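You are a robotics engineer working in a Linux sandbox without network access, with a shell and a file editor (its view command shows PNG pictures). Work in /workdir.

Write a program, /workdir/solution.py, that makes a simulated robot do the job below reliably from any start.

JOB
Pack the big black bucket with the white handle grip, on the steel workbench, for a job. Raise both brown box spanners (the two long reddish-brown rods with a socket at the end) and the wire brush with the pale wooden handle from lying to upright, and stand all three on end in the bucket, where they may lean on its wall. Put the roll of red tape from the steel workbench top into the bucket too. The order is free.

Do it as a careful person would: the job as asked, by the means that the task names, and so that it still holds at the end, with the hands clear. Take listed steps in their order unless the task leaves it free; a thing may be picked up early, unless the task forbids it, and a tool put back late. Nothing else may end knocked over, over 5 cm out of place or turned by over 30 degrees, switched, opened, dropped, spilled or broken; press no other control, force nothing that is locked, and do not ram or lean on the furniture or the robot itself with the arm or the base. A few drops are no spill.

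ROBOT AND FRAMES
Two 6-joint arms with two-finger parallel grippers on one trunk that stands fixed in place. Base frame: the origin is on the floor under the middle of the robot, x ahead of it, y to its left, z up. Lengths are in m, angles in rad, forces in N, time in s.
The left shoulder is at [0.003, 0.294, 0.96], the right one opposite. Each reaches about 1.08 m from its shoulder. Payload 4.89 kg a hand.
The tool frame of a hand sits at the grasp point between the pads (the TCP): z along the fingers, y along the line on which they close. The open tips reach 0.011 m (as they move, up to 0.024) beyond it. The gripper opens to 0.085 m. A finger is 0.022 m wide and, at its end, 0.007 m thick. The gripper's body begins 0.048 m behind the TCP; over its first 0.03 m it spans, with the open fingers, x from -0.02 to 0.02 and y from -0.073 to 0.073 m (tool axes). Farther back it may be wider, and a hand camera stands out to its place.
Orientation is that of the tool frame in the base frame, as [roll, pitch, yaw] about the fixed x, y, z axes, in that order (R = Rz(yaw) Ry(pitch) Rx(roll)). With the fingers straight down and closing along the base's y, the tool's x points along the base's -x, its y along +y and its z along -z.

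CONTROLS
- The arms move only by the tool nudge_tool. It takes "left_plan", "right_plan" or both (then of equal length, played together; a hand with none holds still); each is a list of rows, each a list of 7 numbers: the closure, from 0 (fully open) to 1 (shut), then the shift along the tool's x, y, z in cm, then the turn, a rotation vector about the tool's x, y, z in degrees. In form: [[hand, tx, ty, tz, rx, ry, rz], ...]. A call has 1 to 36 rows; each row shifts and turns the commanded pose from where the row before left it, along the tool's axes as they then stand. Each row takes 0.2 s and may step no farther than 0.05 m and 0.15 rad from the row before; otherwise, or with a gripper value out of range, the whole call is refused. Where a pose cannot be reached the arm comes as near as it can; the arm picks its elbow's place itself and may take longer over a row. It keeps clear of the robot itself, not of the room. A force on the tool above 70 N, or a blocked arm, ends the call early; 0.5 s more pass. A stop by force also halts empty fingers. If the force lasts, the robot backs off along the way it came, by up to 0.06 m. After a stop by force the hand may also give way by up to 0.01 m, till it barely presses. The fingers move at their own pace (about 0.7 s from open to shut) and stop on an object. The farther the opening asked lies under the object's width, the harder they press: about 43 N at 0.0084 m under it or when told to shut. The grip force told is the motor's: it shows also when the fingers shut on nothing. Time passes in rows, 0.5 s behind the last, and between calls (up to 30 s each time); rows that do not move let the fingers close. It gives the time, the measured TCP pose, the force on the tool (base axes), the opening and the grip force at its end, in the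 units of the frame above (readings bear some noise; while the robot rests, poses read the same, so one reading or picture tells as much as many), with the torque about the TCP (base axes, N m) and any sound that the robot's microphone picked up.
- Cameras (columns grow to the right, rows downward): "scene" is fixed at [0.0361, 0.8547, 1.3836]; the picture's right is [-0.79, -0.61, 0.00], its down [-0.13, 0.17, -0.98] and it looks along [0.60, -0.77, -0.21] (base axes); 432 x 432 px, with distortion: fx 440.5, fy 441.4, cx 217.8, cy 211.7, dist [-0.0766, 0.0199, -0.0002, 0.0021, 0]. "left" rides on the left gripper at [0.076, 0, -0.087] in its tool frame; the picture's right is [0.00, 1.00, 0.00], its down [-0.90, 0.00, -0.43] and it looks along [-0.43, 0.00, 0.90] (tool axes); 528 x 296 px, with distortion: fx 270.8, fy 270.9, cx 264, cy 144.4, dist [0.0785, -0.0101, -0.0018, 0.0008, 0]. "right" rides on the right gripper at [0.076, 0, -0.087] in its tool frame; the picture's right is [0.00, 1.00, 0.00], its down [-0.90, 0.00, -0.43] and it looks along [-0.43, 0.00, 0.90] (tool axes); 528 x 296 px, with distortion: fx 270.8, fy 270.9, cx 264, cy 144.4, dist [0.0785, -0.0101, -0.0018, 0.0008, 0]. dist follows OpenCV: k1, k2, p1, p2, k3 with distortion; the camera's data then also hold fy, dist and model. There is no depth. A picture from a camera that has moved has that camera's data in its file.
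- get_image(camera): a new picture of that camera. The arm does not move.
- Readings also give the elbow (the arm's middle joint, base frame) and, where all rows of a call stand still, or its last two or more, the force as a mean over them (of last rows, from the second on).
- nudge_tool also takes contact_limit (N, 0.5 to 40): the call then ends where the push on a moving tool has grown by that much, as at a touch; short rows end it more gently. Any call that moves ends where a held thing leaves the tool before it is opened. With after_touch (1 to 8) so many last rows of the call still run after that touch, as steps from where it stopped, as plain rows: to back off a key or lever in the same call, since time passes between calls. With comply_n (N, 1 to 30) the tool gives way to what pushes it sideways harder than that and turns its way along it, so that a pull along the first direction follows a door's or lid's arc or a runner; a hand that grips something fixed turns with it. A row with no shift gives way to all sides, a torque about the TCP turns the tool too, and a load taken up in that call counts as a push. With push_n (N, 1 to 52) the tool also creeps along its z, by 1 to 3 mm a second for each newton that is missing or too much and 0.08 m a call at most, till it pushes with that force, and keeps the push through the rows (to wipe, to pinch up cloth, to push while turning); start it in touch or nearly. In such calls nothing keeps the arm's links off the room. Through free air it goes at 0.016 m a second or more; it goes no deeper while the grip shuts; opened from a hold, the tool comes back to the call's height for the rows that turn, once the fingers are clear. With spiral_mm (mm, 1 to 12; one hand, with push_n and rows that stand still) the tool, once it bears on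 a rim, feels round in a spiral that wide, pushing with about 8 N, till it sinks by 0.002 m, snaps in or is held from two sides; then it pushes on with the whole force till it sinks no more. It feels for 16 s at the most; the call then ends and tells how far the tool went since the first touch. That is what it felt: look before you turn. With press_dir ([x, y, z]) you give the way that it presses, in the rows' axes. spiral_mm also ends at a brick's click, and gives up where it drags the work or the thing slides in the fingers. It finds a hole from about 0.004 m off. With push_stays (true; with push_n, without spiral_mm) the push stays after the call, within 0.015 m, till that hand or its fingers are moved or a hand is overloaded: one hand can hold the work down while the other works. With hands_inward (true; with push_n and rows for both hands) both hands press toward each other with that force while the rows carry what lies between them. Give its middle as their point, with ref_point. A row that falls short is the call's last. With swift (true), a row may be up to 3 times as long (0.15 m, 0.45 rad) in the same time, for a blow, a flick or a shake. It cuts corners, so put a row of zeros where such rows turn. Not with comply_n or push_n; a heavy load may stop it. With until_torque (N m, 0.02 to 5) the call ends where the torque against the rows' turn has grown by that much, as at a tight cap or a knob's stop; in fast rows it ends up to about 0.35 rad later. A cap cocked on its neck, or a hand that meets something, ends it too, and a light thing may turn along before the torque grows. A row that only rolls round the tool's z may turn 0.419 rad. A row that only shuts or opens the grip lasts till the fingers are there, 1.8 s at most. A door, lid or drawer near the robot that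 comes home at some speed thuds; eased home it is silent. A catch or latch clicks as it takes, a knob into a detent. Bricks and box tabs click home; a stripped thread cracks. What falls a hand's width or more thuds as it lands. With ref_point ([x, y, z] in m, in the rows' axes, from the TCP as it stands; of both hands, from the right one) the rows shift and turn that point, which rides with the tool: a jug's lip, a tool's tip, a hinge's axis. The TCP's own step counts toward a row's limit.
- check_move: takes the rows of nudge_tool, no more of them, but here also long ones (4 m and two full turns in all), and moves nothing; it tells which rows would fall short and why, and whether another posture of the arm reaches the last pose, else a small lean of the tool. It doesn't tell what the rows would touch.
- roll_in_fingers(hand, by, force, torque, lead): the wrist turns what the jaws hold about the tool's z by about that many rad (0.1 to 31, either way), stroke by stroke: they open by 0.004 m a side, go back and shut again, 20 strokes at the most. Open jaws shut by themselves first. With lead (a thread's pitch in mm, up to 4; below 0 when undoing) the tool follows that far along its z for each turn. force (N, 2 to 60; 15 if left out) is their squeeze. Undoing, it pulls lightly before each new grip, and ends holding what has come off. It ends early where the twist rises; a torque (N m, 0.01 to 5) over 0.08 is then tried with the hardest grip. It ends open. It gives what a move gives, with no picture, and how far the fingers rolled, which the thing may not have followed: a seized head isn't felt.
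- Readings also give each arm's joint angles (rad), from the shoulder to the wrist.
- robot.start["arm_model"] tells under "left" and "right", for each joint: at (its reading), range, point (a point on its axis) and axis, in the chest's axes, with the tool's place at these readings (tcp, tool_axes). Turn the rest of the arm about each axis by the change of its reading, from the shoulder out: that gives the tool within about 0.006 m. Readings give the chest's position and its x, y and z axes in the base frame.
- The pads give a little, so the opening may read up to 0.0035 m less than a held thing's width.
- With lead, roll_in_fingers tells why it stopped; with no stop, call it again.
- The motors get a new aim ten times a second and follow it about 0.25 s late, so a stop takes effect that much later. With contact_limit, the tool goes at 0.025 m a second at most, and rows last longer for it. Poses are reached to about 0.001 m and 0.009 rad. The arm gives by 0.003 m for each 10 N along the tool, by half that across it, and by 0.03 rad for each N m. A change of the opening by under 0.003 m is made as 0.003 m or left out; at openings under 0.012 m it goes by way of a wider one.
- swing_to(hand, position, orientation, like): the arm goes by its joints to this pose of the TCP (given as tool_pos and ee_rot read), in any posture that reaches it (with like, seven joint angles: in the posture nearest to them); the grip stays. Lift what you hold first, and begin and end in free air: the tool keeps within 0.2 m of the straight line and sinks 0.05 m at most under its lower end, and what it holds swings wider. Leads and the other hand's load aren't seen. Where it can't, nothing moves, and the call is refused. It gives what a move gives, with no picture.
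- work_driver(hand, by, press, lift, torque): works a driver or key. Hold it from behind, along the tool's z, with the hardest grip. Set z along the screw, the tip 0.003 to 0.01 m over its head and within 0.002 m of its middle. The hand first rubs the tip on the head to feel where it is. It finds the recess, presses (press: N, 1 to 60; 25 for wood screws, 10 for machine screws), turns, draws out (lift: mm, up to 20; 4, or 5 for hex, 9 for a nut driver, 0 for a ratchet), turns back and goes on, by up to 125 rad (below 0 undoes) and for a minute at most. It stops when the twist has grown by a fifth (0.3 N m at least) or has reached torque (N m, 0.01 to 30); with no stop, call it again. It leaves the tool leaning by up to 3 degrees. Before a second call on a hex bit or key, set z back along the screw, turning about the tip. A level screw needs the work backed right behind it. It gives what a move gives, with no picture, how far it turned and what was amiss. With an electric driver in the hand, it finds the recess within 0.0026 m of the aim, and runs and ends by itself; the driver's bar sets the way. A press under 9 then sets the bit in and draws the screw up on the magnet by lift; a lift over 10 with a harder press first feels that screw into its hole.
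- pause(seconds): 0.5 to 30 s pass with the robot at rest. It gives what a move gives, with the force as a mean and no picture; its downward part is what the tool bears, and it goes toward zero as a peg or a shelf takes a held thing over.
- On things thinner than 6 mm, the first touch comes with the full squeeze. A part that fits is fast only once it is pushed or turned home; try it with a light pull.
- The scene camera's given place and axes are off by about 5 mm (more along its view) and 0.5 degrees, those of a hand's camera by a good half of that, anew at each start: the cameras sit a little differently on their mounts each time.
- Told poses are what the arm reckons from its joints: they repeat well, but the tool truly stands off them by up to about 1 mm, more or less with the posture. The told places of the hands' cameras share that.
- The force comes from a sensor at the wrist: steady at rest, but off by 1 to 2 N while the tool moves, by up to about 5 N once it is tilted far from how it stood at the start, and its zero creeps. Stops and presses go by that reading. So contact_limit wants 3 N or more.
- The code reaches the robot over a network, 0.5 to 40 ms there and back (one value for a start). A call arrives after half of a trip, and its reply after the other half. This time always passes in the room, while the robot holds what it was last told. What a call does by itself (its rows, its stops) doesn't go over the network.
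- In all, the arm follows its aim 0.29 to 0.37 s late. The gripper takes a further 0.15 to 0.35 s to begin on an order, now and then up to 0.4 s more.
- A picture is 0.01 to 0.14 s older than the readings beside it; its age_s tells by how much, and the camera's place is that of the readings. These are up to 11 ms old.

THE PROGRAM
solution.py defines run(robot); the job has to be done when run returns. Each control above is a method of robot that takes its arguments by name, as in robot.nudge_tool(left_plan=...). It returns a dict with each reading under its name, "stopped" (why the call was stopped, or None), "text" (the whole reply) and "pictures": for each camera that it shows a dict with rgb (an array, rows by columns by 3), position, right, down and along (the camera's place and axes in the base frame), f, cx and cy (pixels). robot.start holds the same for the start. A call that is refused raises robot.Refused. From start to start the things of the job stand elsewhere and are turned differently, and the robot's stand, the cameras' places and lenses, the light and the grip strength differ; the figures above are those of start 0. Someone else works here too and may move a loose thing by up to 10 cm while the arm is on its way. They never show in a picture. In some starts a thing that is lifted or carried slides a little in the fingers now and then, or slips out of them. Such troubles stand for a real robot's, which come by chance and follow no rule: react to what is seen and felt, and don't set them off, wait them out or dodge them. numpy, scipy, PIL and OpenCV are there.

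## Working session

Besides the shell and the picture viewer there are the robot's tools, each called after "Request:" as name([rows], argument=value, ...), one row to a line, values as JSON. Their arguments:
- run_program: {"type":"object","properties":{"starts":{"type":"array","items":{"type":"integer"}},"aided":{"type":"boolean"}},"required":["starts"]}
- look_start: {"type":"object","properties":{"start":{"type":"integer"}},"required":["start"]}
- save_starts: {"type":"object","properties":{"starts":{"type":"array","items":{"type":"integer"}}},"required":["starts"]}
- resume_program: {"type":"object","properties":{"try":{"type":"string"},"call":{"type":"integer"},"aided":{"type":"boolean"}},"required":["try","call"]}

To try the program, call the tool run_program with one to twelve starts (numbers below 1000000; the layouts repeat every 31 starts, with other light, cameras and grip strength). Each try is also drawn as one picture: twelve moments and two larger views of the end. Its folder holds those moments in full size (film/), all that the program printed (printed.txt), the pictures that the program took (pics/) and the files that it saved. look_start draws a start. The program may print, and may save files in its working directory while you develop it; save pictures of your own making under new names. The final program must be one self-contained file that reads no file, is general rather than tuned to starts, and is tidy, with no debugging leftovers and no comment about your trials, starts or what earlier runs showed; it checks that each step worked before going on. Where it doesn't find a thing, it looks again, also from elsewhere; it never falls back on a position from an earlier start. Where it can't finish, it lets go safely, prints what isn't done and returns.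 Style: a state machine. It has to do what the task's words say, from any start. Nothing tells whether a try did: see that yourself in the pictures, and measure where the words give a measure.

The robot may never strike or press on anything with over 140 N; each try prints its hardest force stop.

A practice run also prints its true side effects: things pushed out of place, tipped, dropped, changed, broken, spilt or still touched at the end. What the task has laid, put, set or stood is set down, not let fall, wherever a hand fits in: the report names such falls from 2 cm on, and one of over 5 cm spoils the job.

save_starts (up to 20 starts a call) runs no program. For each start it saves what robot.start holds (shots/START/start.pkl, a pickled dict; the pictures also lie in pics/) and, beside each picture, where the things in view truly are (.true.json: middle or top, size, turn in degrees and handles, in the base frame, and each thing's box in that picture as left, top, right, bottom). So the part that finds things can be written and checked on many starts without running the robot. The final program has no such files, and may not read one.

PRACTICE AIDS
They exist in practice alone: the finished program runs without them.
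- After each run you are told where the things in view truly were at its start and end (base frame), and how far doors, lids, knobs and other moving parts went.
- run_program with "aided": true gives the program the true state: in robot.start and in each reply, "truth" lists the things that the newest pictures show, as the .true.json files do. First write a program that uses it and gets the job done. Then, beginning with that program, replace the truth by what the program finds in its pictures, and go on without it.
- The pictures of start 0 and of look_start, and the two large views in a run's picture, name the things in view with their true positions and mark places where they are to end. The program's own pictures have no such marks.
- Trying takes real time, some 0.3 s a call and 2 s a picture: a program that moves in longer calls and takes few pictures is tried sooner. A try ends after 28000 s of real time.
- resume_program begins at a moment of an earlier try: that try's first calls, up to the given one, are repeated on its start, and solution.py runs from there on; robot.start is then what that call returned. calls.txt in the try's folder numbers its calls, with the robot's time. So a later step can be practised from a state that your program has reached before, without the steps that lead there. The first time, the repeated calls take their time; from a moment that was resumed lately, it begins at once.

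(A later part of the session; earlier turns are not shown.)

```bash
cd /workdir; wc -l dev/*.py; cat dev/core.py
```

```text
   22 dev/c1.py
   21 dev/cam.py
  171 dev/core.py
   11 dev/e1.py
   22 dev/e2.py
   12 dev/e3.py
  279 dev/job.py
   41 dev/lib0.py
   44 dev/log.py
  151 dev/plan.py
  233 dev/see.py
   31 dev/t1.py
   19 dev/t2.py
   19 dev/t3.py
   21 dev/t4.py
   17 dev/t5.py
   25 dev/t6.py
 1139 total
import cv2
import numpy as np
from scipy.spatial.transform import Rotation

UP = np.array([0.0, 0.0, 1.0])

# The bench and the things, in m.
BENCH = 0.85
FLOOR = BENCH + 0.004          # the bucket's inner bottom
RIM = BENCH + 0.265
FLOOR_RADIUS = 0.100
RIM_RADIUS = 0.126             # inside the rim
OPENING = 0.085


def flat(heading):
    """The level unit vector at a heading (degrees)."""
    a = np.radians(heading)
    return np.stack([np.cos(a), np.sin(a), np.zeros_like(a)], -1)


def heading_of(v):
    return float(np.degrees(np.arctan2(v[1], v[0])) % 360)


def pose(position, heading, tilt):
    """A tool pose: the camera's side faces the heading, and the fingers are
    tilted from straight down toward that side. The jaws always close level."""
    return np.array([*position, heading, tilt], float)


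def shifted(p, by):
    return p + np.array([*by, 0.0, 0.0])


def axes_of(poses):
    """The tool's x, y, z as columns, for one pose or many."""
    side, t = flat(poses[..., 3]), np.radians(poses[..., 4:5])
    x = np.cos(t) * side + np.sin(t) * UP
    z = np.sin(t) * side - np.cos(t) * UP
    return np.stack([x, np.cross(z, x), z], -1)


def sample(ways, step=0.04, turn=6.5):
    """Poses along a way, no farther apart than step (m) and turn (degrees)."""
    out = [ways[0]]
    for a, b in zip(ways[:-1], ways[1:]):
        d = b - a
        n = int(np.ceil(max(np.linalg.norm(d[:3]) / step, np.linalg.norm(d[3:]) / turn, 1)))
        out += [a + d * (i + 1) / n for i in range(n)]
    return np.array(out)


def segment_distance(points, a, b):
    t = np.clip((points - a) @ (b - a) / ((b - a) @ (b - a)), 0, 1)
    return np.linalg.norm(points - a - t[..., None] * (b - a), axis=-1)


def bucket_distance(points, centre):
    """How far points are from the bucket's wall, rim and handle."""
    rz = np.stack([np.linalg.norm(points[..., :2] - centre[:2], axis=-1), points[..., 2]], -1)
    wall = segment_distance(rz, np.array([FLOOR_RADIUS + 0.002, BENCH]),
                            np.array([RIM_RADIUS + 0.002, RIM - 0.002])) - 0.002
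    lip = np.linalg.norm(rz - [0.143, RIM - 0.017], axis=-1) - 0.016
    return np.minimum(wall, lip)


def hand_spheres(width):
    """Spheres (x, y, z, radius in the tool frame) that cover the hand."""
    tip = 0.024 - 0.013 * (width / OPENING) ** 2.5
    spheres = [(0, 0, -0.07, 0.028), (0.083, 0, -0.098, 0.024), (-0.04, 0, -0.102, 0.026)]
    spheres += [(0, 0, z, 0.04) for z in (-0.12, -0.15, -0.18, -0.21, -0.242, -0.262)]
    for s in (-1, 1):
        spheres += [(x, s * (width / 2 + 0.005), tip - 0.005, 0.006) for x in (-0.006, 0.006)]
        spheres += [(0, s * (width / 2 + 0.005), tip - 0.025, 0.012),
                    (0, s * (width / 2 + 0.016), tip - 0.052, 0.018),
                    (0, s * 0.054, -0.072, 0.02)]
    return np.array(spheres)


class Arm:
    """One arm: its geometry, its readings and its moves."""

    def __init__(self, robot, name):
        self.robot, self.name, self.reading = robot, name, robot.start
        model = robot.start["arm_model"][name]
        points, axes = np.array(model["point"]), np.array(model["axis"])
        self.base = points[0] + robot.start["chest position"]
        across = (points - points[0]) @ axes[1]
        in_plane = points - across[:, None] * axes[1]
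        self.upper = np.linalg.norm(in_plane[3] - in_plane[1])
        self.fore = np.linalg.norm(in_plane[4] - in_plane[3])
        self.fore_offset, self.wrist_offset = across[4], across[5]
        self.wrist_link = abs((points[6] - points[5]) @ axes[5])
        self.hand_length = (model["tcp"] - points[5]) @ np.array(model["tool_axes"][2])
        self.closure = 0.0
        self.pose = pose(self.position, heading_of(self.axes[:, 0]), 0)

    @property
    def position(self):
        return np.array(self.reading[self.name + "_tool_pos"])

    @property
    def axes(self):
        return Rotation.from_euler("xyz", self.reading[self.name + "_ee_rot"]).as_matrix()

    @property
    def width(self):
        return self.reading[self.name + "_gripper_width"]

    def body(self, poses, width):
        """Spheres that cover hand, wrist and forearm at these poses, and whether all are in reach."""
        frames, tcp = axes_of(poses), poses[:, :3]
        z = frames[..., 2]
        wrist = tcp - self.hand_length * z
        out = wrist - self.base
        span = np.maximum(np.linalg.norm(out[:, :2], axis=1), 0.2)
        swing = np.degrees(np.arctan2(out[:, 1], out[:, 0]) - np.arcsin(self.wrist_offset / span))
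        ahead, left = flat(swing), flat(swing + 90)
        link = np.cross(z, left)
        bend = np.linalg.norm(link, axis=1, keepdims=True)
        link /= np.maximum(bend, 1e-6)
        corner = wrist - self.wrist_link * link
        end = corner + (self.fore_offset - self.wrist_offset) * left
        r, h = ((end - self.base) * ahead).sum(1), end[:, 2] - self.base[2]
        reach = np.hypot(r, h)
        cosine = (self.upper ** 2 + reach ** 2 - self.fore ** 2) / (2 * self.upper * reach)
        lift = (np.arctan2(h, r) + np.arccos(np.clip(cosine, -1, 1)))[:, None]
        elbow = self.base + self.fore_offset * left + self.upper * (np.cos(lift) * ahead + np.sin(lift) * UP)
        roll = np.unwrap(np.arctan2((frames[..., 1] * link).sum(1), -(frames[..., 0] * link).sum(1)))
        reachable = (reach.max() < self.upper + self.fore - 0.012 and reach.min() > 0.3
                     and np.abs(roll).max() < 2.85 and bend.min() > 0.3)
        hand = hand_spheres(width)
        links = [wrist + (corner - wrist) * t for t in (0.33, 0.67, 1)]
        links += [corner + (end - corner) * t for t in np.linspace(0.2, 1.16, 6)]
        links += [end + (elbow - end) * t for t in np.linspace(0.06, 1, 14)]
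        centres = np.concatenate([tcp[:, None] + hand[:, :3] @ frames.transpose(0, 2, 1), np.stack(links, 1)], 1)
        return centres, np.r_[hand[:, 3], np.full(len(links), 0.041)], reachable

    def play(self, rows, **options):
        """Run rows, in as many calls as they need; returns why they were stopped, if so."""
        for i in range(0, len(rows), 36):
            plan = [[float(v) for v in row] for row in rows[i:i + 36]]
            self.reading = self.robot.nudge_tool(**{self.name + "_plan": plan}, **options)
            if self.reading["stopped"]:
                return self.reading["stopped"]
        return None

    def move(self, *ways, step=0.04, turn=6.5, **options):
        """Follow the ways; returns whether the last one was reached."""
        poses = sample([self.pose, *ways], step, turn)[1:]
        position, frame, rows = self.position, self.axes, []
        for p, goal in zip(poses, axes_of(poses)):
            spin = Rotation.from_matrix(frame.T @ goal).as_rotvec(degrees=True)
            rows.append([self.closure, *(100 * frame.T @ (p[:3] - position)), *spin])
            position, frame = p[:3], goal
        self.stopped = self.play(rows, **options)
        x = self.axes[:, 0]
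        heading = heading_of(np.cross(self.axes[:, 1], -UP))
        heading += 360 * round((poses[np.argmin(np.linalg.norm(poses[:, :3] - self.position, axis=1))][3] - heading) / 360)
        self.pose = pose(self.position, heading, np.degrees(np.arctan2(x[2], x @ flat(heading))))
        miss = self.pose - ways[-1]
        return not self.stopped and np.linalg.norm(miss[:3]) < 0.006 and np.abs(miss[3:]).max() < 3

    def open_to(self, width):
        self.closure = float(np.clip(1 - width / OPENING, 0, 1))
        self.play([[self.closure, 0, 0, 0, 0, 0, 0]])

    def look(self):
        picture = self.robot.get_image(camera=self.name)["pictures"][self.name]
        return View(picture, self.position, self.axes, self.width)
```

```bash
cd /workdir; cat dev/plan.py
```

```text
class Thing:
    """A thing on the bench: its middle and, if it is long, the heading from its
    head (which goes to the bucket's bottom) to its handle."""

    def __init__(self, kind, centre, heading=0.0, score=1.0):
        self.kind, self.heading, self.score = kind, heading, score
        self.centre = np.array([centre[0], centre[1], BENCH + SHAPES[kind]["level"]])

    def line(self):
        return self.centre + np.linspace(-0.5, 0.5, 15)[:, None] * SHAPES[self.kind]["length"] * flat(self.heading)

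    def distance(self, points):
        """From its outline, seen from above."""
        ends = self.line()[[0, -1], :2] + [[0, 0], [1e-4, 0]]
        return segment_distance(points[..., :2], *ends) - SHAPES[self.kind]["radius"]

    def __str__(self):
        return "%s at (%.3f, %.3f)" % (self.kind, *self.centre[:2])


# level: height of the part that is gripped; hold: how far from the middle it is gripped;
# rise: the TCP over that part; gap: the opening to come with; width: the opening that holds it.
SHAPES = {
    "tape": dict(length=0.0, radius=0.029, level=0.0095, hold=0.0, rise=0.017, gap=0.08, width=(0.05, 0.064)),
    "spanner": dict(length=0.31, radius=0.016, level=0.015, hold=0.025, rise=0.014, gap=0.044, width=(0.012, 0.036)),
    "brush": dict(length=0.266, radius=0.016, level=0.033, hold=0.05, rise=0.008, gap=0.05, width=(0.009, 0.036)),
}
ROD_TILT = 40       # of the fingers toward a rod's foot when it is taken up
TAPE_TILT = -14
LEAN = 14           # of a rod when it is let go


class Grasp:
    """How a hand takes a thing, and where the thing then lies in the tool frame."""

    def __init__(self, arm, thing, heading, tilt, hold):
        self.arm, self.thing, self.hold, self.shape = arm, thing, hold, SHAPES[thing.kind]
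        self.pose = pose(thing.centre - hold * flat(heading) + self.shape["rise"] * UP, heading, tilt)
        frame = axes_of(self.pose)
        self.centre = (thing.centre - self.pose[:3]) @ frame
        self.to_foot = flat(heading) @ frame
        self.foot = self.centre + self.to_foot * self.shape["length"] / 2
        self.top = self.centre - self.to_foot * self.shape["length"] / 2
        self.near = shifted(self.pose, 0.08 * UP)
        self.over = shifted(self.pose, 0.19 * UP)
        self.room = -1.0

    def choose_approach(self, room):
        """Come from above, from the arm's side or along the fingers, whichever has most room."""
        inward, back = flat(heading_of(self.arm.base - self.pose[:3])), -axes_of(self.pose)[:, 2]
        for side in (0 * UP, 0.04 * inward, 0.08 * inward, 0.2 * (back - back[2] * UP)):
            over, near = shifted(self.pose, side + 0.19 * UP), shifted(self.pose, side / 5 + 0.08 * UP)
            gap = room.clearance(self.arm, [over, near, shifted(self.pose, 0.035 * UP), self.pose], self.shape["gap"])
            if min(gap, 0.04) > min(self.room, 0.04) + 0.003:
                self.room, self.over, self.near = gap, over, near
        return self

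    def spheres(self, poses):
        line = np.linspace(self.foot, self.top, 14)
        return poses[:, None, :3] + line @ axes_of(poses).transpose(0, 2, 1)


class Room:
    """What the arms keep clear of: the bucket and what stands in it."""

    def __init__(self, bucket):
        self.bucket = bucket
        self.standing = []      # (foot, top) from the middle of the bucket's base

    def clearance(self, arm, ways, width, held=None, touching=False):
        """The least room along a way; -1 if it is out of reach. touching: the held thing may come near."""
        poses = sample(ways, 0.025, 5)
        centres, radii, reachable = arm.body(poses, width)
        if not reachable:
            return -1.0
        if held is not None and not touching:
            load = held.spheres(poses)
            centres = np.concatenate([centres, load], 1)
            radii = np.r_[radii, np.full(load.shape[1], held.shape["radius"])]
        room = bucket_distance(centres, self.bucket)
        for foot, top in self.standing:
            room = np.minimum(room, segment_distance(centres, self.bucket + foot, self.bucket + top) - 0.018)
        return float((room - radii).min())

    def route(self, arm, start, goal, width, held=None):
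        """Waypoints through free air from start to goal, and their clearance."""
        def drawn_in(p, z, by):
            return pose([*(p[:2] - by * flat(heading_of(p[:3] - arm.base))[:2]), z], *p[3:])

        options = [[]]
        for z in (max(start[2], goal[2]), 1.2, 1.28, 1.36):
            for by in (0, 0.05, 0.1, 0.16):
                a, b = drawn_in(start, max(z, start[2]), by), drawn_in(goal, max(z, goal[2]), by)
                options += [[a], [b], [a, b]]
        best = (-1.0, None)
        for via in options:
            room = self.clearance(arm, [start, *via, goal], width, held)
            if room > best[0] + 0.003:
                best = (room, [*via, goal])
            if room > 0.04:
                break
        return best[1], best[0]

    def grasps(self, arm, thing, packing):
        """The grasps that this arm can make. packing: ones that serve to put the thing in the bucket."""
        if thing.kind == "tape":
            options = [(h, t, 0.0) for h in range(30, 331, 15) for t in ((TAPE_TILT,) if packing else (0, 15, -15, 28, -28))]
        elif packing:
            ends = (0, 180) if thing.kind == "spanner" else (180,)
            options = [((thing.heading + e) % 360, ROD_TILT, SHAPES[thing.kind]["hold"]) for e in ends]
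        else:
            options = [((thing.heading + e) % 360, t, 0.0) for e in (0, 180) for t in (20, 35)]
        grasps = [Grasp(arm, thing, *option).choose_approach(self) for option in options]
        return [grasp for grasp in grasps if grasp.room > 0.012]

    def tape_way(self, grasp):
        """Entry and end pose that put the tape's low edge on the bucket's bottom with the most room."""
        best = (-1.0, None)
        for tilt in (16, 20, 24):
            slope = np.radians(tilt - grasp.pose[4])
            level = FLOOR + 0.029 * np.sin(slope) + 0.0095 * np.cos(slope)
            for heading in (150, 165, 180):
                for dx in (-0.04, -0.03, -0.02, -0.01):
                    for dy in (-0.035, -0.025, -0.015):
                        end = pose([self.bucket[0] + dx, self.bucket[1] + dy, level], heading, tilt)
                        end = shifted(end, -axes_of(end) @ grasp.centre)
                        entry = pose([self.bucket[0] - 0.04, self.bucket[1] - 0.02, RIM + 0.08], heading, tilt)
                        ways = [entry, shifted(end, 0.1 * UP), end]
                        room = self.clearance(grasp.arm, ways, 0.07)
                        if room > best[0]:
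                            best = (room, ways)
        return best[1], best[0]

    def rod_way(self, grasp, side):
        """Poses that bring a rod in over the rim and stand it at the wall on this side (a heading)."""
        def at(foot, lean):
            p = pose(foot, (side + 180) % 360, grasp.pose[4] - 90 + lean)
            return shifted(p, -axes_of(p) @ grasp.foot)

        out = flat(side)
        base = np.array([*self.bucket[:2], FLOOR + 0.004])
        spot = base + 0.042 * out
        ways = [at([*(base[:2] - [0.04, 0.0]), RIM + 0.055], 4),
                at(base + 0.02 * out + 0.1 * UP, 9),
                at(spot + 0.03 * UP, LEAN - 2),
                at(spot, LEAN)]
        room = min(self.clearance(grasp.arm, ways[:3], 0.03, grasp),
                   self.clearance(grasp.arm, ways[2:], grasp.shape["gap"]))
        return ways, room
```

```bash
cd /workdir; cat dev/see.py
```

```text
def ramp(values, low, high):
    return np.clip((values - low) / (high - low), 0, 1)


def grid(xs, ys, z):
    return np.stack(np.meshgrid(xs, ys, [z], indexing="ij"), -1)[:, :, 0]


class View:
    """A hand camera's picture, in which points of the room can be looked up."""

    def __init__(self, picture, position, axes, width):
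        self.picture = picture
        self.rgb = np.asarray(picture["rgb"], np.float32)
        self.free = np.ones(self.rgb.shape[:2], np.float32)
        tip = 0.026 - 0.013 * (width / OPENING) ** 2.5
        for side in (-1, 1):
            pad = [(x, side * (width / 2 + y), z) for x in (-0.013, 0.013) for y in (-0.003, 0.014) for z in (tip, -0.04)]
            link = [(x, side * y, z) for x in (-0.02, 0.02) for y in (width / 2 - 0.004, width / 2 + 0.04) for z in (tip - 0.04, -0.06)]
            for box in (pad, link):
                corners = self.project(position + np.array(box) @ axes.T)[0]
                cv2.fillConvexPoly(self.free, cv2.convexHull(corners.astype(np.int32)), 0)

    def project(self, points):
        p = self.picture
        d = points - p["position"]
        depth = np.maximum(d @ p["along"], 1e-3)
        x, y = d @ p["right"] / depth, d @ p["down"] / depth
        r2 = np.minimum(x * x + y * y, 3)
        k1, k2, p1, p2, k3 = p.get("dist", np.zeros(5))
        scale = 1 + r2 * (k1 + r2 * (k2 + r2 * k3))
        u = p["cx"] + p["f"] * (x * scale + 2 * p1 * x * y + p2 * (r2 + 2 * x * x))
        v = p["cy"] + p.get("fy", p["f"]) * (y * scale + p1 * (r2 + 2 * y * y) + 2 * p2 * x * y)
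        return np.clip(np.stack([u, v], -1), -5000, 5000).astype(np.float32), depth > 0.01

    def colours(self, points):
        """The logarithm of the colour at a 2-D array of points, and where it is seen."""
        pixels, ahead = self.project(points)
        rgb = cv2.remap(self.rgb, pixels, None, cv2.INTER_LINEAR, borderMode=cv2.BORDER_REPLICATE)
        return np.log(rgb + 6), ahead & (cv2.remap(self.free, pixels, None, cv2.INTER_LINEAR) > 0.99)

    def bench_colour(self, front):
        colour, seen = self.colours(grid(front + np.arange(0.01, 0.2, 0.01), np.arange(-0.7, 0.4, 0.01), BENCH))
        colour = colour[seen] if seen.sum() > 50 else np.log(self.rgb + 6).reshape(-1, 3)
        grey = colour[:, 1:2]
        return np.median(colour - grey, 0) + np.median(grey)


def evidence(colour):
    """How much colours, taken against the bench's, look like each material."""
    r, g, b = np.moveaxis(colour, -1, 0)
    red, warm, yellow = r - g, r - b, g - b
    plain = ramp(yellow, 0.55, 0.4)
    return dict(tape=ramp(red, 0.3, 0.55),
                shaft=ramp(red, 0.1, 0.24),
                socket=ramp(warm, 0.12, 0.26) * plain,
                wood=ramp(g, 0.22, 0.45) * ramp(warm, 0.0, 0.1) * ramp(red, 0.32, 0.22) * plain)


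def patch(material, weight, along, across):
    """Template points that fill two bands, either side of a rod's axis."""
    u = np.linspace(*along, max(3, int(abs(along[1] - along[0]) / 0.008)))
    v = np.linspace(*across, 4)
    return material, weight, np.array([(a, s * b) for a in u for b in v for s in (-1, 1)])


def ring(material, weight, inner, outer):
    points = [r * flat(a)[:2] for r in np.linspace(inner, outer, 5) for a in np.arange(0.0, 360, 10)]
    return material, weight, np.array(points)


def both_ends(material, weight, along, across):
    return [patch(material, weight / 2, (s * along[0], s * along[1]), across) for s in (-1, 1)]


# For each kind: the height of its face over the bench, and where its materials are (+) and are not (-).
TEMPLATES = {
    "tape": (0.017, [ring("tape", 1, 0.018, 0.029), ring("tape", -0.5, 0.004, 0.015), ring("tape", -0.6, 0.031, 0.041)]),
    "spanner": (0.016, [patch("shaft", 0.65, (-0.108, 0.108), (0.001, 0.009)),
                        patch("shaft", -0.6, (-0.108, 0.108), (0.012, 0.022)),
                        *both_ends("shaft", -0.1, (0.116, 0.15), (0.001, 0.009)),
                        *both_ends("socket", 0.35, (0.114, 0.154), (0.002, 0.012)),
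                        *both_ends("socket", -0.2, (0.158, 0.172), (0.002, 0.012)),
                        *both_ends("socket", -0.15, (0.114, 0.154), (0.018, 0.027))]),
    "brush": (0.035, [*both_ends("wood", 0.7, (0.004, 0.11), (0.002, 0.012)),
                      *both_ends("wood", 0.3, (0.112, 0.131), (0.001, 0.007)),
                      *both_ends("wood", -0.9, (0.004, 0.125), (0.016, 0.028)),
                      *both_ends("wood", -0.35, (0.135, 0.154), (0.001, 0.007))]),
}


class Plan:
    """Views laid together on a level plane over a piece of the bench."""

    CELL = 0.0015

    def __init__(self, views, low, high, height, front):
        self.low = np.array(low[:2])
        points = grid(np.arange(low[0], high[0], self.CELL), np.arange(low[1], high[1], self.CELL), BENCH + height)
        self.maps, total = {}, 1e-6
        for view in views:
            colour, seen = view.colours(points)
            rays = view.picture["position"] - points
            weight = seen * (rays[..., 2] / np.linalg.norm(rays, axis=-1)) ** 8
            total = total + weight
            for name, value in evidence(colour - view.bench_colour(front)).items():
                self.maps[name] = self.maps.get(name, 0) + weight * value
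        self.maps = {name: (value / total).astype(np.float32) for name, value in self.maps.items()}
        self.maps["seen"] = (total > 1e-3).astype(np.float32)

    def read(self, name, places, offsets):
        """A map's values at offsets (along, across) from places (x, y, heading)."""
        c, s = np.cos(np.radians(places[:, 2:])), np.sin(np.radians(places[:, 2:]))
        x = places[:, 0:1] + c * offsets[:, 0] - s * offsets[:, 1] - self.low[0]
        y = places[:, 1:2] + s * offsets[:, 0] + c * offsets[:, 1] - self.low[1]
        return np.vstack([cv2.remap(self.maps[name], (y[i:i + 20000] / self.CELL).astype(np.float32),
                                    (x[i:i + 20000] / self.CELL).astype(np.float32), cv2.INTER_LINEAR)
                          for i in range(0, len(places), 20000)])

    def score(self, parts, places, every=1):
        return sum(weight * self.read(name, places, points[::every]).mean(1) for name, weight, points in parts)

    def polish(self, parts, place):
        steps = np.array([(a, b, c) for a in (-2, -1, 0, 1, 2) for b in (-1, 0, 1) for c in (-1, 0, 1)], float)
        for size in (0.004, 0.004, 0.003, 0.002, 0.002, 0.001, 0.001, 0.0005):
            along, across = flat(place[2])[:2], flat(place[2] + 90)[:2]
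            places = place + size * np.c_[steps[:, :1] * along + steps[:, 1:2] * across, 400 * steps[:, 2]]
            scores = self.score(parts, places)
            place = places[scores.argmax()]
        return place, float(scores.max())


def find(kind, views, low, high, front, least=0.45):
    """The things of this kind that the views show, whole or in part, between two corners; best first."""
    height, parts = TEMPLATES[kind]
    margin = SHAPES[kind]["length"] / 2 + 0.045
    plan = Plan(views, np.array(low[:2]) - margin, np.array(high[:2]) + margin, height, front)
    size = 41 if kind == "tape" else 7
    cells = np.argwhere(cv2.blur(plan.maps[parts[0][0]], (size, size))[::4, ::4] > 0.3)
    spots = plan.low + 4 * plan.CELL * cells
    spots = spots[((spots > low[:2]) & (spots < high[:2])).all(1)]
    headings = [0.0] if kind == "tape" else np.arange(0.0, 180, 4)
    places = np.array([(*spot, heading) for spot in spots for heading in headings])
    found = []
    scores = plan.score(parts, places, every=3) if len(places) else np.zeros(1)
    while scores.max() > 0.7 * least and len(found) < 3:
        place, score = plan.polish(parts, places[scores.argmax()])
        reach = flat(place[2])[:2] * (SHAPES[kind]["length"] * 0.85 + 0.01)
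        scores[scores.argmax()] = 0
        scores[segment_distance(places[:, :2], place[:2] - reach, place[:2] + reach) < 0.022] = 0
        score /= max(plan.read("seen", place[None], parts[0][2]).mean(), 0.6)
        if score > least:
            heading = place[2]
            if kind == "brush":
                halves = [patch("wood", s, (-s * 0.015, -s * 0.075), (0.009, 0.018)) for s in (-1, 1)]
                heading += 0 if plan.score(halves, place[None])[0] > 0 else 180
            found.append(Thing(kind, place, heading % 360, score))
    return sorted(found, key=lambda thing: -thing.score)


def find_bucket(view, around, reach):
    """The middle of the bucket's rim near a place, and how plain the rim is there.

    The rim is the first edge met going out from the smooth inside: its inner edge on the
    camera's side and its outer edge on the far side."""
    cell = 0.0015
    span = np.arange(-reach - 0.16, reach + 0.16, cell)
    colour, seen = view.colours(grid(around[0] + span, around[1] + span, RIM - 0.002))
    seen = cv2.erode(seen.astype(np.uint8), np.ones((7, 7))).astype(np.float32)
    colour = cv2.GaussianBlur(np.log(np.exp(colour) + 15), (0, 0), 1.0)
    slope_x, slope_y = (g * seen[..., None] for g in np.gradient(colour, axis=(0, 1)))
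    light = colour.mean(-1)
    dark = ramp(light, np.percentile(light, 60), np.percentile(light, 60) - 0.6) * seen
    rays = flat(np.arange(0.0, 360, 3))[:, :2]

    def at(image, offsets, radius):
        cells = ((offsets[:, None] + radius[..., None] * rays - span[0]) / cell).astype(np.float32)
        return cv2.remap(image.astype(np.float32), cells[..., 1], cells[..., 0], cv2.INTER_LINEAR)

    def edge(offsets, radius):
        outward = at(slope_x, offsets, radius) * rays[:, :1] + at(slope_y, offsets, radius) * rays[:, 1:]
        return np.tanh(np.abs(outward).max(-1) / 0.09)

    def score(offsets, scale):
        to_camera = view.picture["position"][:2] - around[:2] - offsets
        near = ramp(to_camera @ rays.T, 0.0, 0.08)
        radius = scale * (0.137 - 0.006 * near)
        within = np.maximum(edge(offsets, radius - 0.0055), edge(offsets, radius - 0.01))
        inside = at(dark, offsets, 0.4 * radius) + at(dark, offsets, 0.8 * radius)
        return (edge(offsets, radius) - 0.6 * within - 0.3 * edge(offsets, 0.8 * radius) + 0.1 * inside).mean(1)

    best = (0.0, np.zeros(2))
    for size, step, scales in ((reach, 0.004, (1,)), (0.01, 0.0007, (0.98, 0.99, 1, 1.01, 1.02))):
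        steps = np.arange(-size, size + 1e-6, step)
        offsets = best[1] + grid(steps, steps, 0)[..., :2].reshape(-1, 2)
        scores = np.max([score(offsets, scale) for scale in scales], 0)
        best = (float(scores.max()), offsets[scores.argmax()])
    return np.array([*(around[:2] + best[1]), 0.0]), best[0]


class Clutter:
    """How far each spot of the bench is from anything that does not look like bare bench."""

    CELL = 0.003

    def __init__(self, views, low, high, front):
        self.low = np.array(low[:2])
        self.points = grid(np.arange(low[0], high[0], self.CELL), np.arange(low[1], high[1], self.CELL), BENCH)
        self.bare = np.zeros(self.points.shape[:2], bool)
        steepest = np.zeros(self.points.shape[:2])
        for view in views:
            colour, seen = view.colours(self.points)
            colour = cv2.GaussianBlur(colour - view.bench_colour(front), (0, 0), 1.0)
            slope = np.hypot(*np.gradient(colour, axis=(0, 1))).max(-1)
            bare = (slope < 0.085) & (np.ptp(colour, axis=-1) < 0.25) & (np.abs(colour[..., 1]) < 0.6)
            rays = view.picture["position"] - self.points
            steep = cv2.erode(seen.astype(np.uint8), np.ones((7, 7))) * rays[..., 2] / np.linalg.norm(rays, axis=-1)
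            self.bare = np.where(steep > steepest, bare, self.bare)
            steepest = np.maximum(steep, steepest)

    def without(self, thing, others):
        """A function that tells the free distance at points once this thing is taken away."""
        bare = self.bare | (thing.distance(self.points) < 0.022)
        for other in others:
            bare &= other.distance(self.points) > 0
        free = cv2.distanceTransform(np.pad(bare, 1).astype(np.uint8), cv2.DIST_L2, 3) * self.CELL

        def distance(points):
            cells = np.clip(np.round((points[..., :2] - self.low) / self.CELL).astype(int) + 1, 0, np.array(free.shape) - 1)
            return free[cells[..., 0], cells[..., 1]]
        return distance
```

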